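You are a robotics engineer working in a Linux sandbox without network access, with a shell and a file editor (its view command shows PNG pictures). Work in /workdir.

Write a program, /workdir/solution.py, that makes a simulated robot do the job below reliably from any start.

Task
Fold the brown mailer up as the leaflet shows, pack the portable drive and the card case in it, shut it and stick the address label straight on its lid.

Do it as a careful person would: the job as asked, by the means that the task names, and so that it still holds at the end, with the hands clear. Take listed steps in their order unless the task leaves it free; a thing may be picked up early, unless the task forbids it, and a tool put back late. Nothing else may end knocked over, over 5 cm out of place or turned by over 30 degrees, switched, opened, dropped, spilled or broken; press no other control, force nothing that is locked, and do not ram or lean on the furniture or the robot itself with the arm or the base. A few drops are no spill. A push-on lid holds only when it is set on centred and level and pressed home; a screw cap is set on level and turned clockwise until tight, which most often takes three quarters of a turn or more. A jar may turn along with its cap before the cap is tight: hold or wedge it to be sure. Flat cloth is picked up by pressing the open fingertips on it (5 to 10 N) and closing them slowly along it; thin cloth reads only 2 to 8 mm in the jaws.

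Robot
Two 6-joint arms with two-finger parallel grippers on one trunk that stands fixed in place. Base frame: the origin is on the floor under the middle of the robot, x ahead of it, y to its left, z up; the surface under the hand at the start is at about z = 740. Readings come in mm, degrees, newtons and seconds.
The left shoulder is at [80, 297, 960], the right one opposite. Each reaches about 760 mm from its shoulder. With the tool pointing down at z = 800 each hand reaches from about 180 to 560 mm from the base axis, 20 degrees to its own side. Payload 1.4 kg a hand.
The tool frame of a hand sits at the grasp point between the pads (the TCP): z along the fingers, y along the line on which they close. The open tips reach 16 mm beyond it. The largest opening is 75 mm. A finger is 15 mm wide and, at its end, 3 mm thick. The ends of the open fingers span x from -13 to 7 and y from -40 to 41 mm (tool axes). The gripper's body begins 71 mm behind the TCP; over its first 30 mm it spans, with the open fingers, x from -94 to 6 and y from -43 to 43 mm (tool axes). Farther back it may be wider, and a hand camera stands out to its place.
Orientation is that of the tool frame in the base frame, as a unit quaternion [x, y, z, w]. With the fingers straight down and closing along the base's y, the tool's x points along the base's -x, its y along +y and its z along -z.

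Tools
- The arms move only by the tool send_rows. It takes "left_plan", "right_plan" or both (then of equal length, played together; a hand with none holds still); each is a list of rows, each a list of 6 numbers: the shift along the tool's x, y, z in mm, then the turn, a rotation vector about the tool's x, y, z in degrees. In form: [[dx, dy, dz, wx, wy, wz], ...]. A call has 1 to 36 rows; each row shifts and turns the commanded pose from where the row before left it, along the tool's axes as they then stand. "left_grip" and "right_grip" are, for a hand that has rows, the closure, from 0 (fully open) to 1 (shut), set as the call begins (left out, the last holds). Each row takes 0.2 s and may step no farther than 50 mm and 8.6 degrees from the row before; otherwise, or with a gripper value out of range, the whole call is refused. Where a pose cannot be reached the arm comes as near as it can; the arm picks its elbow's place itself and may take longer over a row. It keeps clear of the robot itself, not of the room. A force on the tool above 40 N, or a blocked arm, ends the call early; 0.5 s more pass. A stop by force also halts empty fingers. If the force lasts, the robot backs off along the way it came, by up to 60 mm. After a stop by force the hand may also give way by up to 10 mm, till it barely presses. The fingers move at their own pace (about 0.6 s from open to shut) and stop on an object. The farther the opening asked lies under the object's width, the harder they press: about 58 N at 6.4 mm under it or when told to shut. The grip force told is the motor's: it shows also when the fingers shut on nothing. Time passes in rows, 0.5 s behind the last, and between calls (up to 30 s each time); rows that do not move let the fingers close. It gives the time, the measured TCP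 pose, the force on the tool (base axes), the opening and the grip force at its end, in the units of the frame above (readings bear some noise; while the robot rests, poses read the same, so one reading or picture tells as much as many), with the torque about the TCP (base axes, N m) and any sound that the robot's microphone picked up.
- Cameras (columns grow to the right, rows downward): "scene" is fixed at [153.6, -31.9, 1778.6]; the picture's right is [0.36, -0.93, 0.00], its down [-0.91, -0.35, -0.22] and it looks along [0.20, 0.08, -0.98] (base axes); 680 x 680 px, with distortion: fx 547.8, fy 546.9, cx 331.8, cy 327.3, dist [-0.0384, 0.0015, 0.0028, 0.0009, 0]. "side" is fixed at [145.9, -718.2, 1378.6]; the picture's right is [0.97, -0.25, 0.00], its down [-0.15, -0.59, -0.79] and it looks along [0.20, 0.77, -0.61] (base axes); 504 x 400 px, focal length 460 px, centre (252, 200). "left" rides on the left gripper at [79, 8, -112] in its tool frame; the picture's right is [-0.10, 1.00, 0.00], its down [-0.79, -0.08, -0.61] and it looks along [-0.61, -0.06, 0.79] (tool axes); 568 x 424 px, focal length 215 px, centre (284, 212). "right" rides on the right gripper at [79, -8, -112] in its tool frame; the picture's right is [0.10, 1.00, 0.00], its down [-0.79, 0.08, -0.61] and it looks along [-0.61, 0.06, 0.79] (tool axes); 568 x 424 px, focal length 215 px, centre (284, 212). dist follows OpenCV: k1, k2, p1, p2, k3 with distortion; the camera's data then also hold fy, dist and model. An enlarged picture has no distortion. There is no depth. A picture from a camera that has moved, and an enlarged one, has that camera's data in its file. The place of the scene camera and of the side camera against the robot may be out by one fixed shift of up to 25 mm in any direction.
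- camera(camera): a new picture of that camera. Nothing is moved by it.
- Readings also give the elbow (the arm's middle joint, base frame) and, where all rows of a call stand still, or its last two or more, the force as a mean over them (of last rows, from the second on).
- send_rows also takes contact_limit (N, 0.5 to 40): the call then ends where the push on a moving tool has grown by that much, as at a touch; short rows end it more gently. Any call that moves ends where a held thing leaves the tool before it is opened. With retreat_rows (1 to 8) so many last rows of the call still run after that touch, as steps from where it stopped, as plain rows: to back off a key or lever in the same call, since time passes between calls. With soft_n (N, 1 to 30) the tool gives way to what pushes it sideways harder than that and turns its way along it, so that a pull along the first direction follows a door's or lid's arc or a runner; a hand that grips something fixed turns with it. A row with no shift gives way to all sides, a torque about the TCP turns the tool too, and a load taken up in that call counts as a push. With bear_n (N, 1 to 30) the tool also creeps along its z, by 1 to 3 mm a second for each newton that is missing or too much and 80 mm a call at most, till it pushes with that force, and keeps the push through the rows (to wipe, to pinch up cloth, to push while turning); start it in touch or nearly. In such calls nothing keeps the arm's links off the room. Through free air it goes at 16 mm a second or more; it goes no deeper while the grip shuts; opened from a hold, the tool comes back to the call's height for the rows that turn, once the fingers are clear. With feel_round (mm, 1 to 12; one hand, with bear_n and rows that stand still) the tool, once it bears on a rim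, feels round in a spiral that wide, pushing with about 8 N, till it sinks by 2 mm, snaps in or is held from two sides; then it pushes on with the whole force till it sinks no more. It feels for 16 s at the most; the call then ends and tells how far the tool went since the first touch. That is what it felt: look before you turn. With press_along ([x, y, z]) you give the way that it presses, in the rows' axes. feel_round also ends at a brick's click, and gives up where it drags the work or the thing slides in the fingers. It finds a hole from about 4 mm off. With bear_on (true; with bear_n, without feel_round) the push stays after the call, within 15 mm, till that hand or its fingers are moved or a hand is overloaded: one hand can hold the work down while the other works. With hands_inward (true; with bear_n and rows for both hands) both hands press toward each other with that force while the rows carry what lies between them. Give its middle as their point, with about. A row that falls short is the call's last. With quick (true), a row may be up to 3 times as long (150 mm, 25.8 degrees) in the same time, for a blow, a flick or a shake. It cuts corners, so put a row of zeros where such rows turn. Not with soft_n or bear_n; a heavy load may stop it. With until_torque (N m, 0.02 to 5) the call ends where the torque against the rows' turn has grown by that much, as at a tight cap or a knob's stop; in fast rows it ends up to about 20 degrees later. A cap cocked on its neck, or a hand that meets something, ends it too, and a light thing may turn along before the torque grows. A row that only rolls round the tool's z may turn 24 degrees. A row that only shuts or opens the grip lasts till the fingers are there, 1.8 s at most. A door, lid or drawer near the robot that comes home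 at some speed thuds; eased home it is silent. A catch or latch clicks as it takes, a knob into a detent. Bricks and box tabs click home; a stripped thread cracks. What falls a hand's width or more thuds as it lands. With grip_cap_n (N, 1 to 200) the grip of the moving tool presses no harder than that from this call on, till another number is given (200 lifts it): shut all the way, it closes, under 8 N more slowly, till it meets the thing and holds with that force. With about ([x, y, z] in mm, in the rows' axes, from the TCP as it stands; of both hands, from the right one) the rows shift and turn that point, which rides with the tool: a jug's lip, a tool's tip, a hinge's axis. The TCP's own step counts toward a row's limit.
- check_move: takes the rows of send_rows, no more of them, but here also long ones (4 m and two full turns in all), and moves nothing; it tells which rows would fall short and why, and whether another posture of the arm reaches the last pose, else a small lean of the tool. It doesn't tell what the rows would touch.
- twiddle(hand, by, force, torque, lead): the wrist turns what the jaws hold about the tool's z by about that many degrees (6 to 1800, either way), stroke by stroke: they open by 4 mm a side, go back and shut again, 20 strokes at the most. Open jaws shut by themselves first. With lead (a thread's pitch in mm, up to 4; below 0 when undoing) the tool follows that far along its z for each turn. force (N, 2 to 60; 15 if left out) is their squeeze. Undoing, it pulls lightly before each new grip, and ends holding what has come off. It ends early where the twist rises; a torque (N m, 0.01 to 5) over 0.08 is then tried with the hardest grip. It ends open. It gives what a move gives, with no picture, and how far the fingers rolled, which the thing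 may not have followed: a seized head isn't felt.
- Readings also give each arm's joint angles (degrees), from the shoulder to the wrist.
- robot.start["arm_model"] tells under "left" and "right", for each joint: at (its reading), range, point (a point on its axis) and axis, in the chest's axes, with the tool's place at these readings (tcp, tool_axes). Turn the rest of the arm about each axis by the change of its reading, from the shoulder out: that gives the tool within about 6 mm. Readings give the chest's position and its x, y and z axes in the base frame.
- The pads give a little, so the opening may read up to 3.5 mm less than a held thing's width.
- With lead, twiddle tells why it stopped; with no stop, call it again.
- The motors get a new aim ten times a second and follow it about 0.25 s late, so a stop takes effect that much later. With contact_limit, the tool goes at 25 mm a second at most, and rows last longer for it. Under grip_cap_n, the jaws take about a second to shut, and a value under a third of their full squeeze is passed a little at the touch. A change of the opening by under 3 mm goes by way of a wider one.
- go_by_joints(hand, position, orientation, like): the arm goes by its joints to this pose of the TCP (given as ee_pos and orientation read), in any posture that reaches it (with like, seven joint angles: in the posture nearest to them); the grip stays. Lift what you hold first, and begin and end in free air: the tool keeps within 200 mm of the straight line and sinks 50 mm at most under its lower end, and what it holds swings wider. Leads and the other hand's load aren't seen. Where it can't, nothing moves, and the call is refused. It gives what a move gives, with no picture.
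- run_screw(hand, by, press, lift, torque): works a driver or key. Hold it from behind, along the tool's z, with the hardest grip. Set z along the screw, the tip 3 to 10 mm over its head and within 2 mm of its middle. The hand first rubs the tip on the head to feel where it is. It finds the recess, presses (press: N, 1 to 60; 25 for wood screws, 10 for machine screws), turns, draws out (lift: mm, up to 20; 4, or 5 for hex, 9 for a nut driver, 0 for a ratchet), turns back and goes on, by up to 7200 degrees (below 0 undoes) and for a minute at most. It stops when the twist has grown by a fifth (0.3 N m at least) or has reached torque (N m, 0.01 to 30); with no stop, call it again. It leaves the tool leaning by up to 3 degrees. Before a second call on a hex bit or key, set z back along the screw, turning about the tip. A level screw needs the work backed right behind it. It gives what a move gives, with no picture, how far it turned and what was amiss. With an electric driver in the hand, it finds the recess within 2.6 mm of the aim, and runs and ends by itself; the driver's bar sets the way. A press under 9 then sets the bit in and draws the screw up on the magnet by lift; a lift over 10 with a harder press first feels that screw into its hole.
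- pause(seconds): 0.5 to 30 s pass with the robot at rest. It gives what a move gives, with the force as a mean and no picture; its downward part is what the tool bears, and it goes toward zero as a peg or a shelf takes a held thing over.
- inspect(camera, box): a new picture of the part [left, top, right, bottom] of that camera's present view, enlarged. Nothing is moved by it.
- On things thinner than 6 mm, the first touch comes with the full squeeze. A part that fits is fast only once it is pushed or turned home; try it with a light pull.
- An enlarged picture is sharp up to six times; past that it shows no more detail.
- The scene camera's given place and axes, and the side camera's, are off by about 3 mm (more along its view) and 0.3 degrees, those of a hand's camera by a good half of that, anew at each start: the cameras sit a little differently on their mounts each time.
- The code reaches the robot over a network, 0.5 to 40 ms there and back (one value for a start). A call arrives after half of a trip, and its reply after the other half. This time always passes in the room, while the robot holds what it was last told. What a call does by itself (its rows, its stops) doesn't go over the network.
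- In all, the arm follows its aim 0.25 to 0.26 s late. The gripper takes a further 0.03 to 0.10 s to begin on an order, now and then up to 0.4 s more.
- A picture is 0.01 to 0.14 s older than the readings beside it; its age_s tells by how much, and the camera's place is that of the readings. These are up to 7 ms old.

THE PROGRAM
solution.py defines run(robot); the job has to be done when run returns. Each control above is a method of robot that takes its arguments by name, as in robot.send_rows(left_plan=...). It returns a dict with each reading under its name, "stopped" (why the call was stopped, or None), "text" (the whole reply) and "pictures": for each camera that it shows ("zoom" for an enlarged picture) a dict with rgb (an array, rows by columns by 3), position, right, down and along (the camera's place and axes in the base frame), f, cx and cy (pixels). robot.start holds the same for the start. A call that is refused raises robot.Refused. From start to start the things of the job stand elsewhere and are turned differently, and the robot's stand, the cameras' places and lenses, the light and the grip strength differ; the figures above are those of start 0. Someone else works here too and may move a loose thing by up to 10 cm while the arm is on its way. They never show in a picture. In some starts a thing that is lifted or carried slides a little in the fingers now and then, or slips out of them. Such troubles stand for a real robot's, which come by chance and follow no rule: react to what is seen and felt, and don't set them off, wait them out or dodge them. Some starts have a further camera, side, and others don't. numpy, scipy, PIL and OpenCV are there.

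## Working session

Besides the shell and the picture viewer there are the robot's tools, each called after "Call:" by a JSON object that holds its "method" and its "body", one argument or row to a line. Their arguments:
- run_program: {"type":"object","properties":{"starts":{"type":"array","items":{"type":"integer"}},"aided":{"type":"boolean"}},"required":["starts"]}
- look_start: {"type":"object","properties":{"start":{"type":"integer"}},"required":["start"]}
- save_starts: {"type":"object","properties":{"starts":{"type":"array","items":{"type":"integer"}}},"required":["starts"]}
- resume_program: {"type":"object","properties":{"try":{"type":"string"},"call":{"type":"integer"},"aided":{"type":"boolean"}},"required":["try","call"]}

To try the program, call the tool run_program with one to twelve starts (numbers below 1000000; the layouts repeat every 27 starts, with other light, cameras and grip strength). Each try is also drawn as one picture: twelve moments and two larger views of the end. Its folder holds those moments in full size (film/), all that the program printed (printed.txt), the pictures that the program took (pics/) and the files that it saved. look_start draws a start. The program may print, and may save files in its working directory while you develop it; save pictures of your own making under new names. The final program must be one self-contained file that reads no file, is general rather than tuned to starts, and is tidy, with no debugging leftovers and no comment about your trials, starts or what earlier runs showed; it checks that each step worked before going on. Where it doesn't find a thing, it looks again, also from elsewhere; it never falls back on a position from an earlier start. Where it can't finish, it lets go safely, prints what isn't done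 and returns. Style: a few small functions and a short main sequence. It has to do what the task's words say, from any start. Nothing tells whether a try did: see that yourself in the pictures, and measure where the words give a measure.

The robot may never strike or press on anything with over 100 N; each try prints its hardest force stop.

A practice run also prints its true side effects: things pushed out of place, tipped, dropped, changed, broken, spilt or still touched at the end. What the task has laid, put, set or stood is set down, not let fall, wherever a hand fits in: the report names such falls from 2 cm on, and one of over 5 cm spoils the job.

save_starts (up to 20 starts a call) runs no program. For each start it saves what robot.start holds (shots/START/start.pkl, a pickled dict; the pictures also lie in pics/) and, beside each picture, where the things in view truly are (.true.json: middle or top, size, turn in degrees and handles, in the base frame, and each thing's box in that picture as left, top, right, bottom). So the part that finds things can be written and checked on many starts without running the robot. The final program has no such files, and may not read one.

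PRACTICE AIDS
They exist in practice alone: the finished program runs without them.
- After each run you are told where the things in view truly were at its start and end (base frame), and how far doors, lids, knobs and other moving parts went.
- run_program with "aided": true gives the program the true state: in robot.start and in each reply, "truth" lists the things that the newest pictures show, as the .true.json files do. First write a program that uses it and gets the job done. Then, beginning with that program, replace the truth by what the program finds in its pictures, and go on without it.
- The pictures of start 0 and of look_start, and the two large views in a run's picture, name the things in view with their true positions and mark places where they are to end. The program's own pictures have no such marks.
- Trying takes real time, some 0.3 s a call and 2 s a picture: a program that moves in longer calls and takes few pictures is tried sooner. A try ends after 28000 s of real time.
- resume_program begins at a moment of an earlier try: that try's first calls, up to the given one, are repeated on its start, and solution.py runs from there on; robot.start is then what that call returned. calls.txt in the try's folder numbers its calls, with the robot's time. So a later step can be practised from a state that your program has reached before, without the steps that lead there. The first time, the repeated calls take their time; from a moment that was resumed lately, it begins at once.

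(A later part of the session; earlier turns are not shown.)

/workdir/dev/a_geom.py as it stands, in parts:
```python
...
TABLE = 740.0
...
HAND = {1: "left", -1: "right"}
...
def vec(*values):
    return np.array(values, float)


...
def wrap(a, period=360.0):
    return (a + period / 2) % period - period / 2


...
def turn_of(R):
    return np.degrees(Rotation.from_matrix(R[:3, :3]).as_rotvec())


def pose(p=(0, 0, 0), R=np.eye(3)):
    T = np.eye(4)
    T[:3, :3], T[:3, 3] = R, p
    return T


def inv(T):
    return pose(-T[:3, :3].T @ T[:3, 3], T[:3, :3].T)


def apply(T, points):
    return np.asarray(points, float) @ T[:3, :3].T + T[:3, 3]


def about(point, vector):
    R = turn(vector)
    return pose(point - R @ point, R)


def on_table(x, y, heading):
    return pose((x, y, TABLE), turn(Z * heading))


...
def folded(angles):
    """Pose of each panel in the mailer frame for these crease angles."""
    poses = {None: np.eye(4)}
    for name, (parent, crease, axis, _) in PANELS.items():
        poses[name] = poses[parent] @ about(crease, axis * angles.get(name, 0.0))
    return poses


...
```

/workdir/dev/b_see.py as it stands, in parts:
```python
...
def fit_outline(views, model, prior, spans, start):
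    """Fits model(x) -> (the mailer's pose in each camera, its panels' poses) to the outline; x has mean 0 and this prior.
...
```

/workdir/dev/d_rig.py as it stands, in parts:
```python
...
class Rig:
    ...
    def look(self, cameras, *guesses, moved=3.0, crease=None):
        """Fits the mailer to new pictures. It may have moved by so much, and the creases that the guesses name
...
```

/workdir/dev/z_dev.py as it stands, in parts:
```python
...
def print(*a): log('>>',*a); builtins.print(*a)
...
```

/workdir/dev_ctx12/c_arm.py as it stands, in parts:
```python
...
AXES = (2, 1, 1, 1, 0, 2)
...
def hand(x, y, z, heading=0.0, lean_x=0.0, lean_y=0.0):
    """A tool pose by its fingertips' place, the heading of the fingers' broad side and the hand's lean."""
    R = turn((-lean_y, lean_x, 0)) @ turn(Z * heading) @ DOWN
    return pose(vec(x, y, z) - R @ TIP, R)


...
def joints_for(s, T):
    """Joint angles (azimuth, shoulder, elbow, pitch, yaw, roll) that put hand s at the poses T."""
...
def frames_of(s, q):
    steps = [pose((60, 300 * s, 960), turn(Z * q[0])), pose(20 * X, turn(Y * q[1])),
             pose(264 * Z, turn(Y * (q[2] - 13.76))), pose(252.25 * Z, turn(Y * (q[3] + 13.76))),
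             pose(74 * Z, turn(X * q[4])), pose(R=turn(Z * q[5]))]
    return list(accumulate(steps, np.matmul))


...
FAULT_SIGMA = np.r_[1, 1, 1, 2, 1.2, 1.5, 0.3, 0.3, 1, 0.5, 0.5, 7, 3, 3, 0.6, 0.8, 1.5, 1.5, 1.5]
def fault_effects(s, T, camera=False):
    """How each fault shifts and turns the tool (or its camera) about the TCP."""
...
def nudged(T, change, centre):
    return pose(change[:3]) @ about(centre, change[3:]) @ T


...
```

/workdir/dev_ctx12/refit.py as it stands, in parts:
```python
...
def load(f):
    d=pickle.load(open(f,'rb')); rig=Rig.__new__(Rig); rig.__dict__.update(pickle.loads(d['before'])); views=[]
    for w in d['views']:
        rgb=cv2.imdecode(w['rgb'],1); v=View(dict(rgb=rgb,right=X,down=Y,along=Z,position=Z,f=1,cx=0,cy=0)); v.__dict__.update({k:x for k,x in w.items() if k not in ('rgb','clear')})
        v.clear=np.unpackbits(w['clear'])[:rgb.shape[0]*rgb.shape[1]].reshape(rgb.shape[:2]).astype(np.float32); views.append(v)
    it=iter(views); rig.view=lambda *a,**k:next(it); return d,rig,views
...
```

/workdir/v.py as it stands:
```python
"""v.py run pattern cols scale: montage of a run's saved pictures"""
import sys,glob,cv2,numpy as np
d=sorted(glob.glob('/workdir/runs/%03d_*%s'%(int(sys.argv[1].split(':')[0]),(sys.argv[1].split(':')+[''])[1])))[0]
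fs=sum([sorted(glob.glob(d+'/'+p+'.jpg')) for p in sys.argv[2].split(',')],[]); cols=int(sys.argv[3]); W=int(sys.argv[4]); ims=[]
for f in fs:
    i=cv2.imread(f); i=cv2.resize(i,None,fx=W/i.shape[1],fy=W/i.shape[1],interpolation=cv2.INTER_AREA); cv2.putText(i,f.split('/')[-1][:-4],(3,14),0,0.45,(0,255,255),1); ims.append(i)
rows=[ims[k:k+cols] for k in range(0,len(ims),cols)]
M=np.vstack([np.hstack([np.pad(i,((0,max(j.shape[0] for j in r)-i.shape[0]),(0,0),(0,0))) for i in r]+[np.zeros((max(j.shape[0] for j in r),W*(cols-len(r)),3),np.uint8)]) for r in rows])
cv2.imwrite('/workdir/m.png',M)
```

Call:
{"method": "run_program", "body": {
  "starts": [7],
  "aided": true
}}

```text
start 7: the program ran to its end; ended at 0 s after 14 calls; force stops 0; side effects: none; picture: runs/081_start7/film.png
truly, at the start (base frame, mm): brown mailer middle [273.0, -30.0, 741.0], turned -56.0 degrees; portable drive middle [301.0, 253.0, 749.0], turned -35.0 degrees; brown mailer inside top [277.0, -28.0, 743.0], turned -56.0 degrees; card case middle [461.0, 330.0, 748.0], turned -52.0 degrees; address label middle [419.0, -412.0, 815.0], turned -104.0 degrees; brown mailer left lid wing middle [367.0, 165.0, 741.0], turned to 0.0 degrees (shut 90.0, open 0.0); brown mailer right outer wall middle [345.0, -138.0, 741.0], turned to 0.0 degrees (shut 90.0, open 0.0); brown mailer right wall top middle [364.0, -167.0, 741.0], turned to 0.0 degrees (shut 90.0, open 0.0); brown mailer left back ear middle [282.0, 123.0, 741.0], turned to 0.0 degrees (shut 90.0, open 0.0); brown mailer right back ear middle [417.0, -81.0, 741.0], turned to 0.0 degrees (shut 90.0, open 0.0); brown mailer right front ear middle [265.0, -183.0, 741.0], turned to -0.0 degrees (shut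 90.0, open 0.0); brown mailer back wall middle [351.0, 22.0, 741.0], turned to -0.0 degrees (shut 90.0, open 0.0); brown mailer right inner wall middle [383.0, -196.0, 741.0], turned to 0.0 degrees (shut 90.0, open 0.0); brown mailer front wall middle [196.0, -81.0, 741.0], turned to 0.0 degrees (shut 90.0, open 0.0); brown mailer lid middle [427.0, 72.0, 741.0], turned to -0.0 degrees (shut 90.0, open 0.0); brown mailer tuck flap middle [500.0, 121.0, 741.0], turned to -0.0 degrees (shut 90.0, open 0.0)
truly, at the end (base frame, mm): brown mailer middle [273.0, -30.0, 741.0], turned -56.0 degrees; portable drive middle [301.0, 253.0, 749.0], turned -35.0 degrees; brown mailer inside top [277.0, -28.0, 743.0], turned -56.0 degrees; card case middle [461.0, 330.0, 748.0], turned -52.0 degrees; address label middle [419.0, -412.0, 815.0], turned -104.0 degrees; brown mailer left lid wing middle [367.0, 165.0, 741.0], turned to 0.0 degrees (shut 90.0, open 0.0); brown mailer right outer wall middle [345.0, -138.0, 741.0], turned to 0.0 degrees (shut 90.0, open 0.0); brown mailer right wall top middle [364.0, -167.0, 741.0], turned to 0.0 degrees (shut 90.0, open 0.0); brown mailer left back ear middle [282.0, 123.0, 741.0], turned to 0.0 degrees (shut 90.0, open 0.0); brown mailer right back ear middle [417.0, -81.0, 741.0], turned to 0.0 degrees (shut 90.0, open 0.0); brown mailer right front ear middle [265.0, -183.0, 741.0], turned to -0.0 degrees (shut 90.0, open 0.0); brown mailer back wall middle [351.0, 22.0, 741.0], turned to -0.0 degrees (shut 90.0, open 0.0); brown mailer right inner wall middle [383.0, -196.0, 741.0], turned to 0.0 degrees (shut 90.0, open 0.0); brown mailer front wall middle [196.0, -81.0, 741.0], turned to 0.0 degrees (shut 90.0, open 0.0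); brown mailer lid middle [427.0, 72.0, 741.0], turned to -0.0 degrees (shut 90.0, open 0.0); brown mailer tuck flap middle [500.0, 121.0, 741.0], turned to -0.0 degrees (shut 90.0, open 0.0)
truly, parts that move: brown mailer left lid wing turns from 90 (shut) to 0 (open) degrees: 0 at the start, 0 to 0 on the way, 0 at the end; brown mailer right outer wall turns from 90 (shut) to 0 (open) degrees: 0 at the start, 0 to 0 on the way, 0 at the end; brown mailer right wall top turns from 90 (shut) to 0 (open) degrees: 0 at the start, 0 to 0 on the way, 0 at the end; brown mailer left back ear turns from 90 (shut) to 0 (open) degrees: 0 at the start, 0 to 0 on the way, 0 at the end; brown mailer right back ear turns from 90 (shut) to 0 (open) degrees: 0 at the start, 0 to 0 on the way, 0 at the end; brown mailer right front ear turns from 90 (shut) to 0 (open) degrees: -0 at the start, -0 to -0 on the way, -0 at the end; brown mailer back wall turns from 90 (shut) to 0 (open) degrees: -0 at the start, -0 to -0 on the way, -0 at the end; brown mailer right inner wall turns from 90 (shut) to 0 (open) degrees: 0 at the start, 0 to 0 on the way, 0 at the end
```

```bash
cd /workdir && cat runs/081_start7/log.txt
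```

```text
-25 3 0 -30 0 x 400 part 8 [ -1. 301. 944.] zspan 898.0 1249.0 room 32.2 row 1, 2, 3, 4, 5, 6, 7, 8, 9, 10, 11, 12, 13, 14, 15, 16, 17, 18, 19, 20, 21, 22, 23, 24,
-25 3 0 -15 0 x 350 part 8 [ -2. 302. 948.] zspan 897.0 1241.0 room 16.8 row 1, 2, 3, 4, 5, 6, 7, 8, 9, 10, 11, 12, 13, 14, 15, 16, 17, 18, 19, 20, 21, 22, 23, 24,
-25 3 0 0 0 x 350 part 8 [ -2. 298. 966.] zspan 897.0 1192.0 room -3.8 row 1, 2, 3, 4, 5, 6, 7, 8, 9, 10, 11, 12, 13, 14, 15, 16, 17, 18, 19, 20, 21, 22, 23, 24,
-25 40 0 -30 0 x 400 part 8 [ -1. 301. 944.] zspan 898.0 1249.0 room 32.2 row 1, 2, 3, 4, 5, 6, 7, 8, 9, 10, 11, 12, 13, 14, 15, 16, 17, 18, 19, 20, 21, 22, 23, 24,
-25 90 0 -28 0 x 400 part 8 [ -2. 301. 946.] zspan 898.0 1245.0 room 29.5 row 1, 2, 3, 4, 5, 6, 7, 8, 9, 10, 11, 12, 13, 14, 15, 16, 17, 18, 19, 20, 21, 22, 23, 24,
100 3 0 -30 0 x 320 part 8 [  1. 295. 936.] zspan 901.0 1262.0 room 7.2 row 18, 19, 20, 21, 22, 23, 24, 25, 26, 27, 28, 29, 30, 31, 32, 33, 34, 35 (row 18: the ar
100 3 0 -10 0 x 275 part 8 [  0. 293. 939.] zspan 900.0 1259.0 room -1.4 row 17, 18, 19, 20, 21, 22, 23, 24, 25, 26, 27, 28, 29, 30, 31, 32, 33, 34, 35 (row 17: th
250 3 0 -28 0 x 315 part 8 [ 17. 264. 925.] zspan 907.0 1272.0 room 5.6 row 19, 20, 21, 22, 23, 24, 25, 26, 27, 28, 29, 30, 31, 32, 33, 34, 35 (row 19: the arm wo
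250 3 0 0 0 x 200 part 8 [ 17. 265. 924.] zspan 908.0 1272.0 room -4.3 row 32, 33, 34, 35 (row 32: the arm would meet the robot's body; short by 4.0 mm and 0.0 d
400 3 0 -28 0 x 315 part 8 [  9. 326. 927.] zspan 905.0 1271.0 room 5.6 row 19, 20, 21, 22, 23, 24, 25, 26, 27, 28, 29, 30, 31, 32, 33, 34, 35 (row 19: the arm wo
0 3 -90 -10 15 x 300 part 8 [ -1. 309. 947.] zspan 898.0 1243.0 room 20.8 row 2, 3, 4, 5, 6, 7, 8, 9, 10, 11, 12, 13, 14, 15, 16, 17, 18, 19, 20, 21, 22, 23, 24, 25
100 3 -90 0 15 x 225 part 8 [  2. 299. 931.] zspan 904.0 1268.0 room 8.3 row 17, 18, 19, 20, 21, 22, 23, 24, 25, 26, 27, 28, 29, 30, 31, 32, 33, 34, 35 (row 17: th
100 3 -90 -25 33 x 260 part 8 [  2. 299. 932.] zspan 903.0 1266.0 room -0.7 row 10, 11, 12, 13, 14, 15, 16, 17, 18, 19, 20, 21, 22, 23, 24, 25, 26, 27, 28, 29, 30, 31
-25 3 0 -45 0 x 400 part 8 [  1. 304. 935.] zspan 901.0 1263.0 room 25.1 row 1, 2, 3, 4, 5, 6, 7, 8, 9, 10, 11, 12, 13, 14, 15, 16, 17, 18, 19, 20, 21, 22, 23, 24,
```

```bash
cd /workdir && cat > dev/calset.py <<'E'
"""per look: camera poses in the mailer's frame, measured with the true crease angles"""
__name__='x'; exec(open('/workdir/dev/refit.py').read())
cv2.setNumThreads(1)
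out={}
for dd in sys.argv[2:]:
    L=[]
    for f in sorted(glob.glob('/workdir/runs/080_start%s/look*.pkl'%dd))[:34]:
        d,rig,views=load(f); vs=list(views); guesses=d['a']
        try: ok=rig.look([v.camera for v in vs],*guesses,**d['kw'])
        except Exception as e: continue
        if not ok or not d['m'] or d['m']['tilt']>0: continue
        poses=folded(rig.angles)
        for v in vs:
            T0=inv(rig.mailer)@nudged(v.read,v.effects@rig.mean,v.pivot); piv=apply(inv(rig.mailer),v.pivot)
            ev,sh,x,C=fit_outline([v],lambda x:([inv(nudged(T0,x,piv))],poses),np.diag([10,10,10,4,4,4.])**2,(7,4,2.5,2),np.zeros(6))
            if sh>0.8: L.append(dict(n=v.n,look=f[-8:-4],cam=v.camera,read=v.read,pivot=v.pivot,seen=nudged(T0,x,piv),piv=piv,C=C,true=np.r_[d['m']['centre'][:2],wrap(d['m']['yaw']+90,180)],caller=d['caller']))
    out[dd]=L; print(dd,len(L),flush=True)
pickle.dump(out,open('/workdir/cal%s.pkl'%sys.argv[1],'wb'))
E
(python3 dev/calset.py a 0 7 9 12 17 > /tmp/a.txt 2>&1 &  python3 dev/calset.py b 14 22 3 19 25 > /tmp/b.txt 2>&1; wait); cat /tmp/a.txt /tmp/b.txt | tr '\n' ';'
```

```text
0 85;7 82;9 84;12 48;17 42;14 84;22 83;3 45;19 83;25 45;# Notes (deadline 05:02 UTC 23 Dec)
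```

```bash
cd /workdir && cat > dev/calfit.py <<'E'
__name__='x'; exec(open('/workdir/dev/refit.py').read())
from scipy.optimize import least_squares
D={**pickle.load(open('/workdir/cala.pkl','rb')),**pickle.load(open('/workdir/calb.pkl','rb'))}
MO={s:pose((79,8*s,-112),Rotation.from_matrix(np.array([[-.1*s,1,0],[-.79,-.08*s,-.61],[-.61,-.06*s,.79]]).T).as_matrix()) for s in (1,-1)}
def prep(o):
    s=o['cam']
    if 'E' not in o:
        R=o['read']@inv(MO[s]); R[:3,3]=o['pivot']; o['R']=R; o['q']=joints_for(s,R[None])[0]; o['E']=fault_effects(s,R,True); o['F0']=frames_of(s,o['q'])[-1]
        fr=frames_of(s,o['q']); w=apply(R,(-54,0,-126)); o['g']=np.array([0]+[np.cross(F[:3,3]-w,Z)@F[:3,a]/100 for F,a in zip(fr[1:],AXES[1:])])
        o['W']=np.linalg.inv(np.linalg.cholesky(o['C']+np.diag([.8,.8,.8,.35,.35,.25])**2))
def lin(o,x): return nudged(o['read'],o['E']@x[:19],o['pivot'])
def exact(o,x):
    s=o['cam']; q=o['q']+x[:6]+o['g']*np.r_[0,x[6:11]]; F=frames_of(s,q)[-1]
    F=pose(x[11:14])@about(vec(60,300*s,960),vec(*x[14:16],0))@F
    T=F@inv(o['F0'])@o['read']; T[:3,3]+=(F@inv(o['F0'])@o['R'])[:3,:3]@x[16:19]
    return T
def res(o,T,B):
    M=inv(B)@T; Dm=o['seen']@inv(M); return np.r_[apply(Dm,o['piv'])-o['piv'],turn_of(Dm)]
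if __name__=='x' and len(sys.argv)>1:
  wide=np.r_[2,2,2,5,4,4,.5,.5,1.5,1,1,12,6,6,1,1,2,2,2]
  for st,L in D.items():
    for s in (1,-1):
        O=[o for o in L if o['cam']==s]; [prep(o) for o in O]; line='%2s %s'%(st,HAND[s][0])
        for name,f,sig in (('lin',lin,FAULT_SIGMA),('exact',exact,wide)):
            r=least_squares(lambda x:np.r_[np.concatenate([o['W']@res(o,f(o,x),on_table(*o['true'])) for o in O]),x/sig],np.zeros(19),loss='soft_l1',f_scale=2,max_nfev=12)
            E=np.array([res(o,f(o,r.x),on_table(*o['true'])) for o in O]); line+=' %s cost %.0f rms %.1f'%(name,r.cost,np.sqrt((E[:,:3]**2).sum(1).mean()))
        print(line,len(O),' '.join('%5.1f'%v for v in r.x))
E
python3 dev/calfit.py 1
```

```text
 0 l lin cost 43 rms 1.2 exact cost 39 rms 1.2 29  -0.3   0.9  -0.1  -2.2  -1.2  -3.1  -0.1  -0.2   1.2   0.2  -0.1 -10.9   1.1   1.3  -0.1  -0.2   2.1  -0.5   1.1
 0 r lin cost 33 rms 1.3 exact cost 30 rms 1.2 22   0.0   1.6   0.8  -1.4  -1.5  -2.3  -0.1  -0.0   0.4   0.0  -0.2  -0.3  -1.5   4.0  -0.2  -1.4   0.1  -0.0  -1.1
 7 l lin cost 67 rms 1.6 exact cost 60 rms 1.5 28  -1.5  -1.2   1.2   3.7  -1.4   1.3   0.1   0.3   0.7  -0.3  -0.4  25.4   1.9  -1.8   0.7  -0.5  -0.7   2.1   2.3
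 7 r lin cost 34 rms 1.4 exact cost 32 rms 1.4 22  -0.1   0.7   0.3  -1.3   0.8   1.2   0.1  -0.3   0.7  -0.4   0.1  -6.0   1.9  -0.0   0.0  -0.9   0.5   0.5  -0.7
 9 l lin cost 41 rms 1.3 exact cost 39 rms 1.3 27   0.4   1.3   0.4  -1.4   1.2   0.8  -0.1  -0.1   0.7  -0.4   0.2  -3.8  -0.8  -1.6  -0.0  -0.9   1.2   1.8   0.9
 9 r lin cost 45 rms 1.7 exact cost 43 rms 1.7 23   0.2  -0.6  -1.0   0.1  -0.1   0.5   0.1   0.4  -0.4  -0.5  -0.2  -1.9  -1.7  -3.7  -0.4  -0.6  -2.4  -2.3   1.7
12 l lin cost 18 rms 1.1 exact cost 15 rms 1.0 16  -0.2  -0.2   0.4  -1.8  -0.8  -1.6   0.2  -0.1  -0.8   1.2   0.4  -7.9   0.3  -2.2  -0.4  -0.6   0.0   1.3  -1.6
12 r lin cost 6 rms 0.7 exact cost 6 rms 0.7 12  -0.0  -0.0   0.4  -0.9  -0.3  -0.5   0.0  -0.0   0.4  -0.0  -0.2  -0.4  -0.1   1.6  -0.1  -0.2  -0.6  -0.2  -0.1
17 l lin cost 79 rms 3.7 exact cost 62 rms 3.4 14  -0.8  -0.5   2.6 -10.7  -0.7  -1.5   0.2   0.9   0.2   0.2   0.0 -15.6  -3.5  12.2  -0.8  -0.4  -1.6   3.8  -5.4
17 r lin cost 10 rms 0.7 exact cost 6 rms 0.7 10  -1.1   0.4   0.8   2.9  -1.8   2.0  -0.0   0.1   0.2  -0.1   0.0  16.5   0.7   0.7  -0.4  -0.2  -1.2  -0.6  -0.1
14 l lin cost 62 rms 1.8 exact cost 59 rms 1.8 28   0.4   0.8   0.5   2.4   1.3  -0.7   0.1  -0.3   0.1  -0.1  -0.2  10.0   1.6  -2.4   0.2  -0.7  -1.1   0.2   0.8
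14 r lin cost 48 rms 1.6 exact cost 45 rms 1.5 22  -0.7  -0.6   0.4   2.1  -1.6  -1.1   0.2  -0.1   0.3   0.3  -0.3   7.4   0.4  -4.6  -0.0  -0.8   0.7  -0.4   0.7
22 l lin cost 58 rms 1.6 exact cost 53 rms 1.6 27  -1.0  -0.7   0.4  -0.6  -2.8  -0.1   0.2   0.1   0.2  -0.3  -0.4  -0.0  -4.1  -4.1   0.4  -0.6  -2.7   2.4   3.1
22 r lin cost 34 rms 1.5 exact cost 31 rms 1.5 22  -0.5  -0.1   0.5  -1.3  -2.2  -0.5  -0.0  -0.0   0.4  -0.6   0.2  -2.5  -2.0  -0.8  -0.3  -0.2  -1.6  -0.7   1.1
 3 l lin cost 12 rms 1.1 exact cost 11 rms 1.1 15  -0.2   0.4   0.7  -1.4  -0.8   0.4   0.1  -0.2  -0.1   0.2   0.1  -3.3  -2.5  -1.0  -0.3  -0.3  -1.4   0.0   1.1
 3 r lin cost 17 rms 0.9 exact cost 11 rms 0.9 11   0.8  -0.3   0.8   1.0   3.5  -2.1   0.0   0.0   0.5   0.2  -0.2   8.4   6.7  -0.2  -0.1  -0.1   0.6  -1.7   0.2
19 l lin cost 58 rms 1.7 exact cost 55 rms 1.8 26  -0.7   0.0  -0.7   3.4  -2.5  -0.7   0.2   0.2   1.0   1.3  -0.0  10.8   0.1  -1.7  -0.3  -1.0   1.5   2.3   3.0
19 r lin cost 46 rms 1.4 exact cost 37 rms 1.4 23  -0.9   1.3   0.4   1.9  -3.6   2.0  -0.0   0.2  -0.4  -0.9  -0.4  14.2  -3.9   3.0  -0.3  -0.7   2.9   0.2   0.0
25 l lin cost 22 rms 1.2 exact cost 18 rms 1.2 15   0.9  -0.3   0.2  -1.2   2.5  -2.3   0.2  -0.1  -0.1   0.1   0.1  -5.6   2.1  -3.3  -0.1  -0.3  -1.7   0.5   2.1
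25 r lin cost 25 rms 1.5 exact cost 21 rms 1.5 11   0.7   0.7   0.6   0.3   0.2  -3.2  -0.0  -0.0   0.8   0.4  -0.1   6.3  -1.7   2.5  -0.1  -0.7   3.3   1.4  -2.2
```

```bash
cd /workdir && cat > /tmp/t4.py <<'E'
import sys; sys.argv=['x']; exec(open('/workdir/dev/calfit.py').read())
wide=np.r_[2,2,2,5,4,4,.5,.5,1.5,1,1,25,12,6,1,1,2,2,2]
XS={}
for st,L in D.items():
    for s in (1,-1):
        O=[o for o in L if o['cam']==s]; [prep(o) for o in O]
        r=least_squares(lambda x:np.r_[np.concatenate([o['W']@res(o,exact(o,x),on_table(*o['true'])) for o in O]),x/wide],np.zeros(19),loss='soft_l1',f_scale=2,max_nfev=12); XS[st,s]=r.x
        if st=='17' and s==1:
            print(r.x)
            for o in O: print(o['n'],o['caller'][-12:],o['q'].round(),'raw',res(o,o['read'],on_table(*o['true'])),'fit',res(o,exact(o,r.x),on_table(*o['true'])))
pickle.dump(XS,open('/tmp/xs.pkl','wb'))
for p in [(300,256,200,0,0,0),(400,100,0,0,0,0),(400,100,0,0,-25,15),(500,250,0,0,-25,0),(350,100,50,-90,0,20),(400,200,100,0,0,0),(450,0,50,0,0,0)]:
    E=np.array([(fault_effects(s,hand(p[0],s*p[1],TABLE+p[2],s*p[3],p[4],s*p[5]))@x)*[1,s,1,s,1,s] for (st,s),x in XS.items() if (st,s)!=('17',1)]); print(p,'mean',E.mean(0),'sd',E.std(0))
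E
python3 /tmp/t4.py
```

```text
[ -0.7  -0.4   2.5 -10.6  -0.7  -1.5   0.2   0.9   0.2   0.2   0.  -16.   -3.8  11.8  -0.8  -0.4  -1.6   3.8  -5.5]
6 ey/calibrate [-42.  26.  97.  39.  18.  44.] raw [ -5.2 -14.5   7.1  -3.9  -2.9   0.6] fit [ 2.1  0.7  0.5  0.8  0.3 -0.3]
9 ey/calibrate [-42.  48.  68.  49. -16. -39.] raw [ -9.8 -16.8   1.7  -4.8  -3.2   0.8] fit [-0.1 -0.4 -1.1  0.4  0.5 -0.1]
12 ey/calibrate [-53.  70.  24.  84. -11.  -7.] raw [ -6.3 -30.7  11.5  -8.2  -3.6   1.1] fit [-0.1 -2.6 11.7 -2.6 -0.5  0.2]
15 ey/calibrate [-35.  52.  60.  69.   8. -84.] raw [ -6.9 -14.3  -2.3  -4.   -4.3   0.7] fit [-1.   1.1 -1.6  0.2  0.2 -0.1]
31 ey/calibrate [-16.  16. 107.  44.  25.   6.] raw [-2.1 -6.8  1.4 -2.8 -4.8  0.9] fit [ 0.  -0.2  0.8 -0.  -0.1  0.1]
250 clear_bench [-16.  16. 109.  43.  24.   6.] raw [-1.7 -6.9  0.7 -2.8 -4.9  1. ] fit [ 0.7 -0.1 -0.1 -0.  -0.1  0.2]
285 t_wing/bring [ -6.   9. 117.  46.  26.  17.] raw [-1.2 -4.  -0.3 -1.2 -5.3  0.9] fit [-1.1  0.2  0.7  0.   0.1  0.1]
295 ng/hold_down [ -6.   9. 117.  46.  26.  17.] raw [-0.1 -3.9 -0.6 -1.3 -5.4  0.9] fit [-0.   0.3  0.3 -0.1  0.   0.1]
338 ls/tip_front [ -6.  10. 117.  46.  26.  16.] raw [-0.4 -4.4 -0.9 -1.3 -5.5  0.8] fit [-0.2 -0.3  0.1 -0.1 -0.1  0. ]
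347 ng/hold_down [ -6.  10. 117.  46.  27.  16.] raw [-0.4 -3.7 -1.1 -1.3 -5.5  0.7] fit [-0.3  0.5 -0.1 -0.1 -0.1 -0.1]
402 ls/tip_front [ -6.  11. 117.  47.  26.  17.] raw [ 0.2 -3.9 -0.9 -1.2 -5.6  0.9] fit [ 0.2  0.2  0.3 -0.1 -0.1  0.2]
413 ng/hold_down [ -6.  11. 117.  47.  26.  17.] raw [ 0.2 -3.7 -1.2 -1.3 -5.5  0.6] fit [ 0.2  0.4  0.  -0.1 -0.  -0.1]
454 ls/tip_front [ -6.  10. 117.  47.  27.  18.] raw [-0.  -4.5 -1.4 -1.1 -5.5  0.6] fit [-0.  -0.5 -0.1  0.  -0.1 -0.1]
464 ng/hold_down [ -6.  10. 117.  47.  27.  17.] raw [ 0.3 -4.3 -1.5 -1.3 -5.5  0.5] fit [ 0.3 -0.3 -0.3 -0.2 -0.  -0.2]
(300, 256, 200, 0, 0, 0) mean [ 0.3 -0.1 -1.   0.1  0.4  0.1] sd [1.2 2.4 1.8 1.9 2.1 2. ]
(400, 100, 0, 0, 0, 0) mean [ 0.3  2.2 -1.7  0.5  0.4  0.1] sd [1.  4.9 1.8 1.9 2.  2. ]
(400, 100, 0, 0, -25, 15) mean [-0.5  2.5 -2.5  0.5  0.6  0. ] sd [1.5 4.8 4.  2.1 2.  1.6]
(500, 250, 0, 0, -25, 0) mean [-0.8  0.5 -1.9  0.1  0.7  0. ] sd [1.2 1.9 3.3 2.  2.1 1.7]
(350, 100, 50, -90, 0, 20) mean [ 0.   2.4 -2.1  0.6  0.4  0. ] sd [1.9 5.4 2.4 1.9 2.1 1.8]
(400, 200, 100, 0, 0, 0) mean [ 0.1  0.6 -1.2  0.3  0.5  0.1] sd [0.7 2.7 1.9 1.9 2.1 2. ]
(450, 0, 50, 0, 0, 0) mean [ 1.   1.9 -3.   0.7  0.4  0.1] sd [2.2 5.5 2.1 2.  2.  2. ]
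```

```bash
cd /workdir && python3 v.py 80:17 'o0009*,o0012*,o0013*' 3 620; sed -n 8,14p runs/080_start17/calls.txt
```

```text
8 12.7 s send_rows
9 12.7 s camera
10 12.8 s inspect
11 15.2 s send_rows
12 15.2 s camera
13 15.2 s inspect
14 19.2 s send_rows
```

View /workdir/m.png

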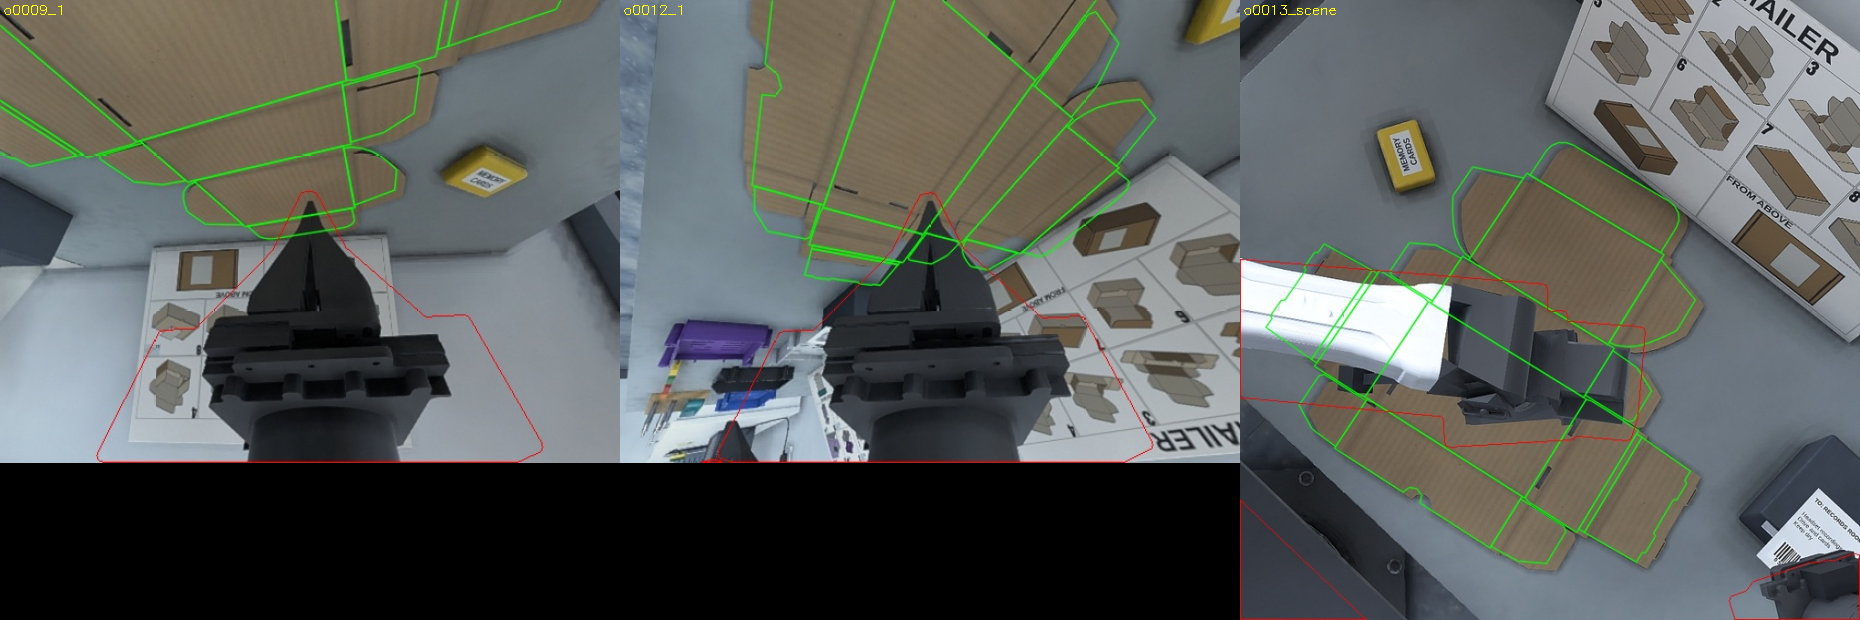

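```bash
cd /workdir; ls; wc -l dev/[a-h]_*.py; cat dev/a_geom.py
```

```text
blocks.pkl
build.py
cal.pkl
cala.pkl
calb.pkl
dev
dev_ctx12
dev_ctx8
ed.py
geo.py
leaf.pkl
lg.sh
m.png
m2.png
mk.sh
mont.py
p.sh
pics
rect.py
runs
shots
show.py
solution.py
start0
t.py
t2.py
t3.py
tab.py
v.py
  174 dev/a_geom.py
  213 dev/b_see.py
  167 dev/c_arm.py
  218 dev/d_rig.py
  321 dev/e_bench.py
  293 dev/f_fold.py
  250 dev/g_lid.py
   18 dev/h_main.py
 1654 total
"""Folds a roll-end mailer, packs it, shuts it and labels it. Units: mm, degrees, newtons."""
import re
from itertools import accumulate, product

import cv2
import numpy as np
from scipy.linalg import block_diag
from scipy.spatial.transform import Rotation

# ---------------------------------------------------------------- frames

X, Y, Z = np.eye(3)
TABLE = 740.0
SIDE = {"left": 1, "right": -1}
HAND = {1: "left", -1: "right"}
DOWN = np.diag([-1.0, 1.0, -1.0])


def vec(*values):
    return np.array(values, float)


def unit(v):
    return v / np.maximum(np.linalg.norm(v, axis=-1, keepdims=True), 1e-9)


def sind(a):
    return np.sin(np.radians(a))


def cosd(a):
    return np.cos(np.radians(a))


def wrap(a, period=360.0):
    return (a + period / 2) % period - period / 2


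def turn(vector):
    """Rotation matrix of a rotation vector."""
    return cv2.Rodrigues(np.radians(np.asarray(vector, float)))[0]


def turn_of(R):
    return np.degrees(Rotation.from_matrix(R[:3, :3]).as_rotvec())


def pose(p=(0, 0, 0), R=np.eye(3)):
    T = np.eye(4)
    T[:3, :3], T[:3, 3] = R, p
    return T


def inv(T):
    return pose(-T[:3, :3].T @ T[:3, 3], T[:3, :3].T)


def apply(T, points):
    return np.asarray(points, float) @ T[:3, :3].T + T[:3, 3]


def about(point, vector):
    R = turn(vector)
    return pose(point - R @ point, R)


def on_table(x, y, heading):
    return pose((x, y, TABLE), turn(Z * heading))


def heading_of(T):
    return np.degrees(np.arctan2(T[1, 0], T[0, 0]))


# ---------------------------------------------------------------- the mailer's pattern
# Mailer frame: origin under the middle of the floor, x toward the lid, y to the left, z up.

HALF = 1.25
DEPTH, WIDTH, HEIGHT = 61.5, 98.3, 63.0
EAR, WING, LID = 95.0, 87.2, 120.0


def mirrored(half):
    return half + [(x, -y) for x, y in half[::-1]]


def pattern():
    """Each panel's parent, a point on its crease, the crease's axis and its outline when flat."""
    panels = {
        "floor": (None, (0, 0), X, mirrored([(-DEPTH, WIDTH), (DEPTH, WIDTH)])),
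        "front": ("floor", (-DEPTH, 0), Y,
                  mirrored([(-113, 0.1), (-116, 7.5), (-123.7, 10.5), (-123.7, EAR), (-DEPTH, EAR)])),
        "back": ("floor", (DEPTH, 0), -Y, mirrored([(DEPTH, EAR), (124.6, EAR)])),
        "lid": ("back", (124.6, 0), -Y, mirrored([(124.6, WING), (244.6, WING)])),
        "flap": ("lid", (244.6, 0), -Y,
                 mirrored([(244.6, 83), (279, 83), (287.5, 81.3), (294.6, 76.6), (299.3, 69.4), (301, 61)])),
    }
    ear = [(64.5, EAR), (64.5, 147.5), (68.3, 151.5), (106, 151.5), (119.5, 126), (121.7, EAR)]
    wing = [(127.5, WING), (128.6, 95), (133, 104.5), (140, 114), (150, 123), (162, 131.5), (178, 141.2),
            (218.6, 141.2), (238, WING)]

    def strip(*half):
        return list(half) + [(-x, y) for x, y in half[::-1]]

    sided = {
        "front ear": ("front", EAR, [(-x, y) for x, y in ear]),
        "back ear": ("back", EAR, ear),
        "wing": ("lid", WING, wing),
        "outer": ("floor", WIDTH, strip((61, WIDTH), (62.7, 104), (62.7, 161.3))),
        "top": ("outer", 161.3, strip((58.5, 161.3), (58.3, 168))),
        "inner": ("top", 168, strip((58.3, 168), (55.3, 228.3), (44, 228.3), (42, 231.5), (22, 231.5), (20, 228.3))),
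    }
    for s in (1, -1):
        for name, (parent, crease, outline) in sided.items():
            panels[name, s] = (parent if parent in panels else (parent, s), (0, s * crease), s * X,
                               [(x, s * y) for x, y in outline])
    return {name: (parent, vec(*crease, HALF), axis, np.array([(x, y, HALF) for x, y in outline]))
            for name, (parent, crease, axis, outline) in panels.items()}


PANELS = pattern()


def folded(angles):
    """Pose of each panel in the mailer frame for these crease angles."""
    poses = {None: np.eye(4)}
    for name, (parent, crease, axis, _) in PANELS.items():
        poses[name] = poses[parent] @ about(crease, axis * angles.get(name, 0.0))
    return poses


def inside(outline, points):
    a, b = outline[:, None, :2], np.roll(outline, 1, 0)[:, None, :2]
    x, y = points[:, 0], points[:, 1]
    spans = (a[..., 1] > y) != (b[..., 1] > y)
    cut = a[..., 0] + (y - a[..., 1]) * (b[..., 0] - a[..., 0]) / (b[..., 1] - a[..., 1] + 1e-12)
    return (spans & (x < cut)).sum(0) % 2 == 1


def rim_samples(spacing=5.0):
    """Points along the panels' outlines: each one's panel, place, outward direction, and whether it lies on a cut."""
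    samples = []
    for i, (name, (parent, _, _, outline)) in enumerate(PANELS.items()):
        joined = [panel[3] for other, panel in PANELS.items() if name == panel[0] or other == parent]
        ahead = np.roll(outline, -1, 0)
        sense = np.sign(np.cross(outline, ahead)[:, 2].sum())
        for a, b in zip(outline, ahead):
            n, outward = int(np.linalg.norm(b - a) / spacing), sense * np.cross(unit(b - a), Z)
            points = a + (b - a) * (np.arange(n)[:, None] + 0.5) / max(n, 1)
            creased = np.any([inside(other, points + outward) for other in joined], 0)
            samples += [(i, point, outward, not crease) for point, crease in zip(points, creased)]
    return [np.array(column) for column in zip(*samples)]


RIM = rim_samples()


def on_panels(poses, owners, points):
    """Where points of the flat pattern lie when their panels have these poses."""
    T = np.array([poses[name] for name in PANELS])[owners]
    return np.einsum("nij,nj->ni", T[:, :3, :3], points) + T[:, :3, 3]


def covered(poses, eye, points, before=np.inf):
    """Which rays from the eye through the points meet a panel (with before: that far ahead of the point)."""
    hit = np.zeros(len(points), bool)
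    reach = np.linalg.norm(points - eye, axis=1)
    for name, panel in PANELS.items():
        T = inv(poses[name])
        e, p = apply(T, eye), apply(T, points)
        t = (HALF - e[2]) / (p[:, 2] - e[2] + 1e-9)
        near = (t > 0) & (((1 - t) * reach > before) | np.isinf(before))
        hit |= near & inside(panel[3], e + t[:, None] * (p - e))
    return hit
```

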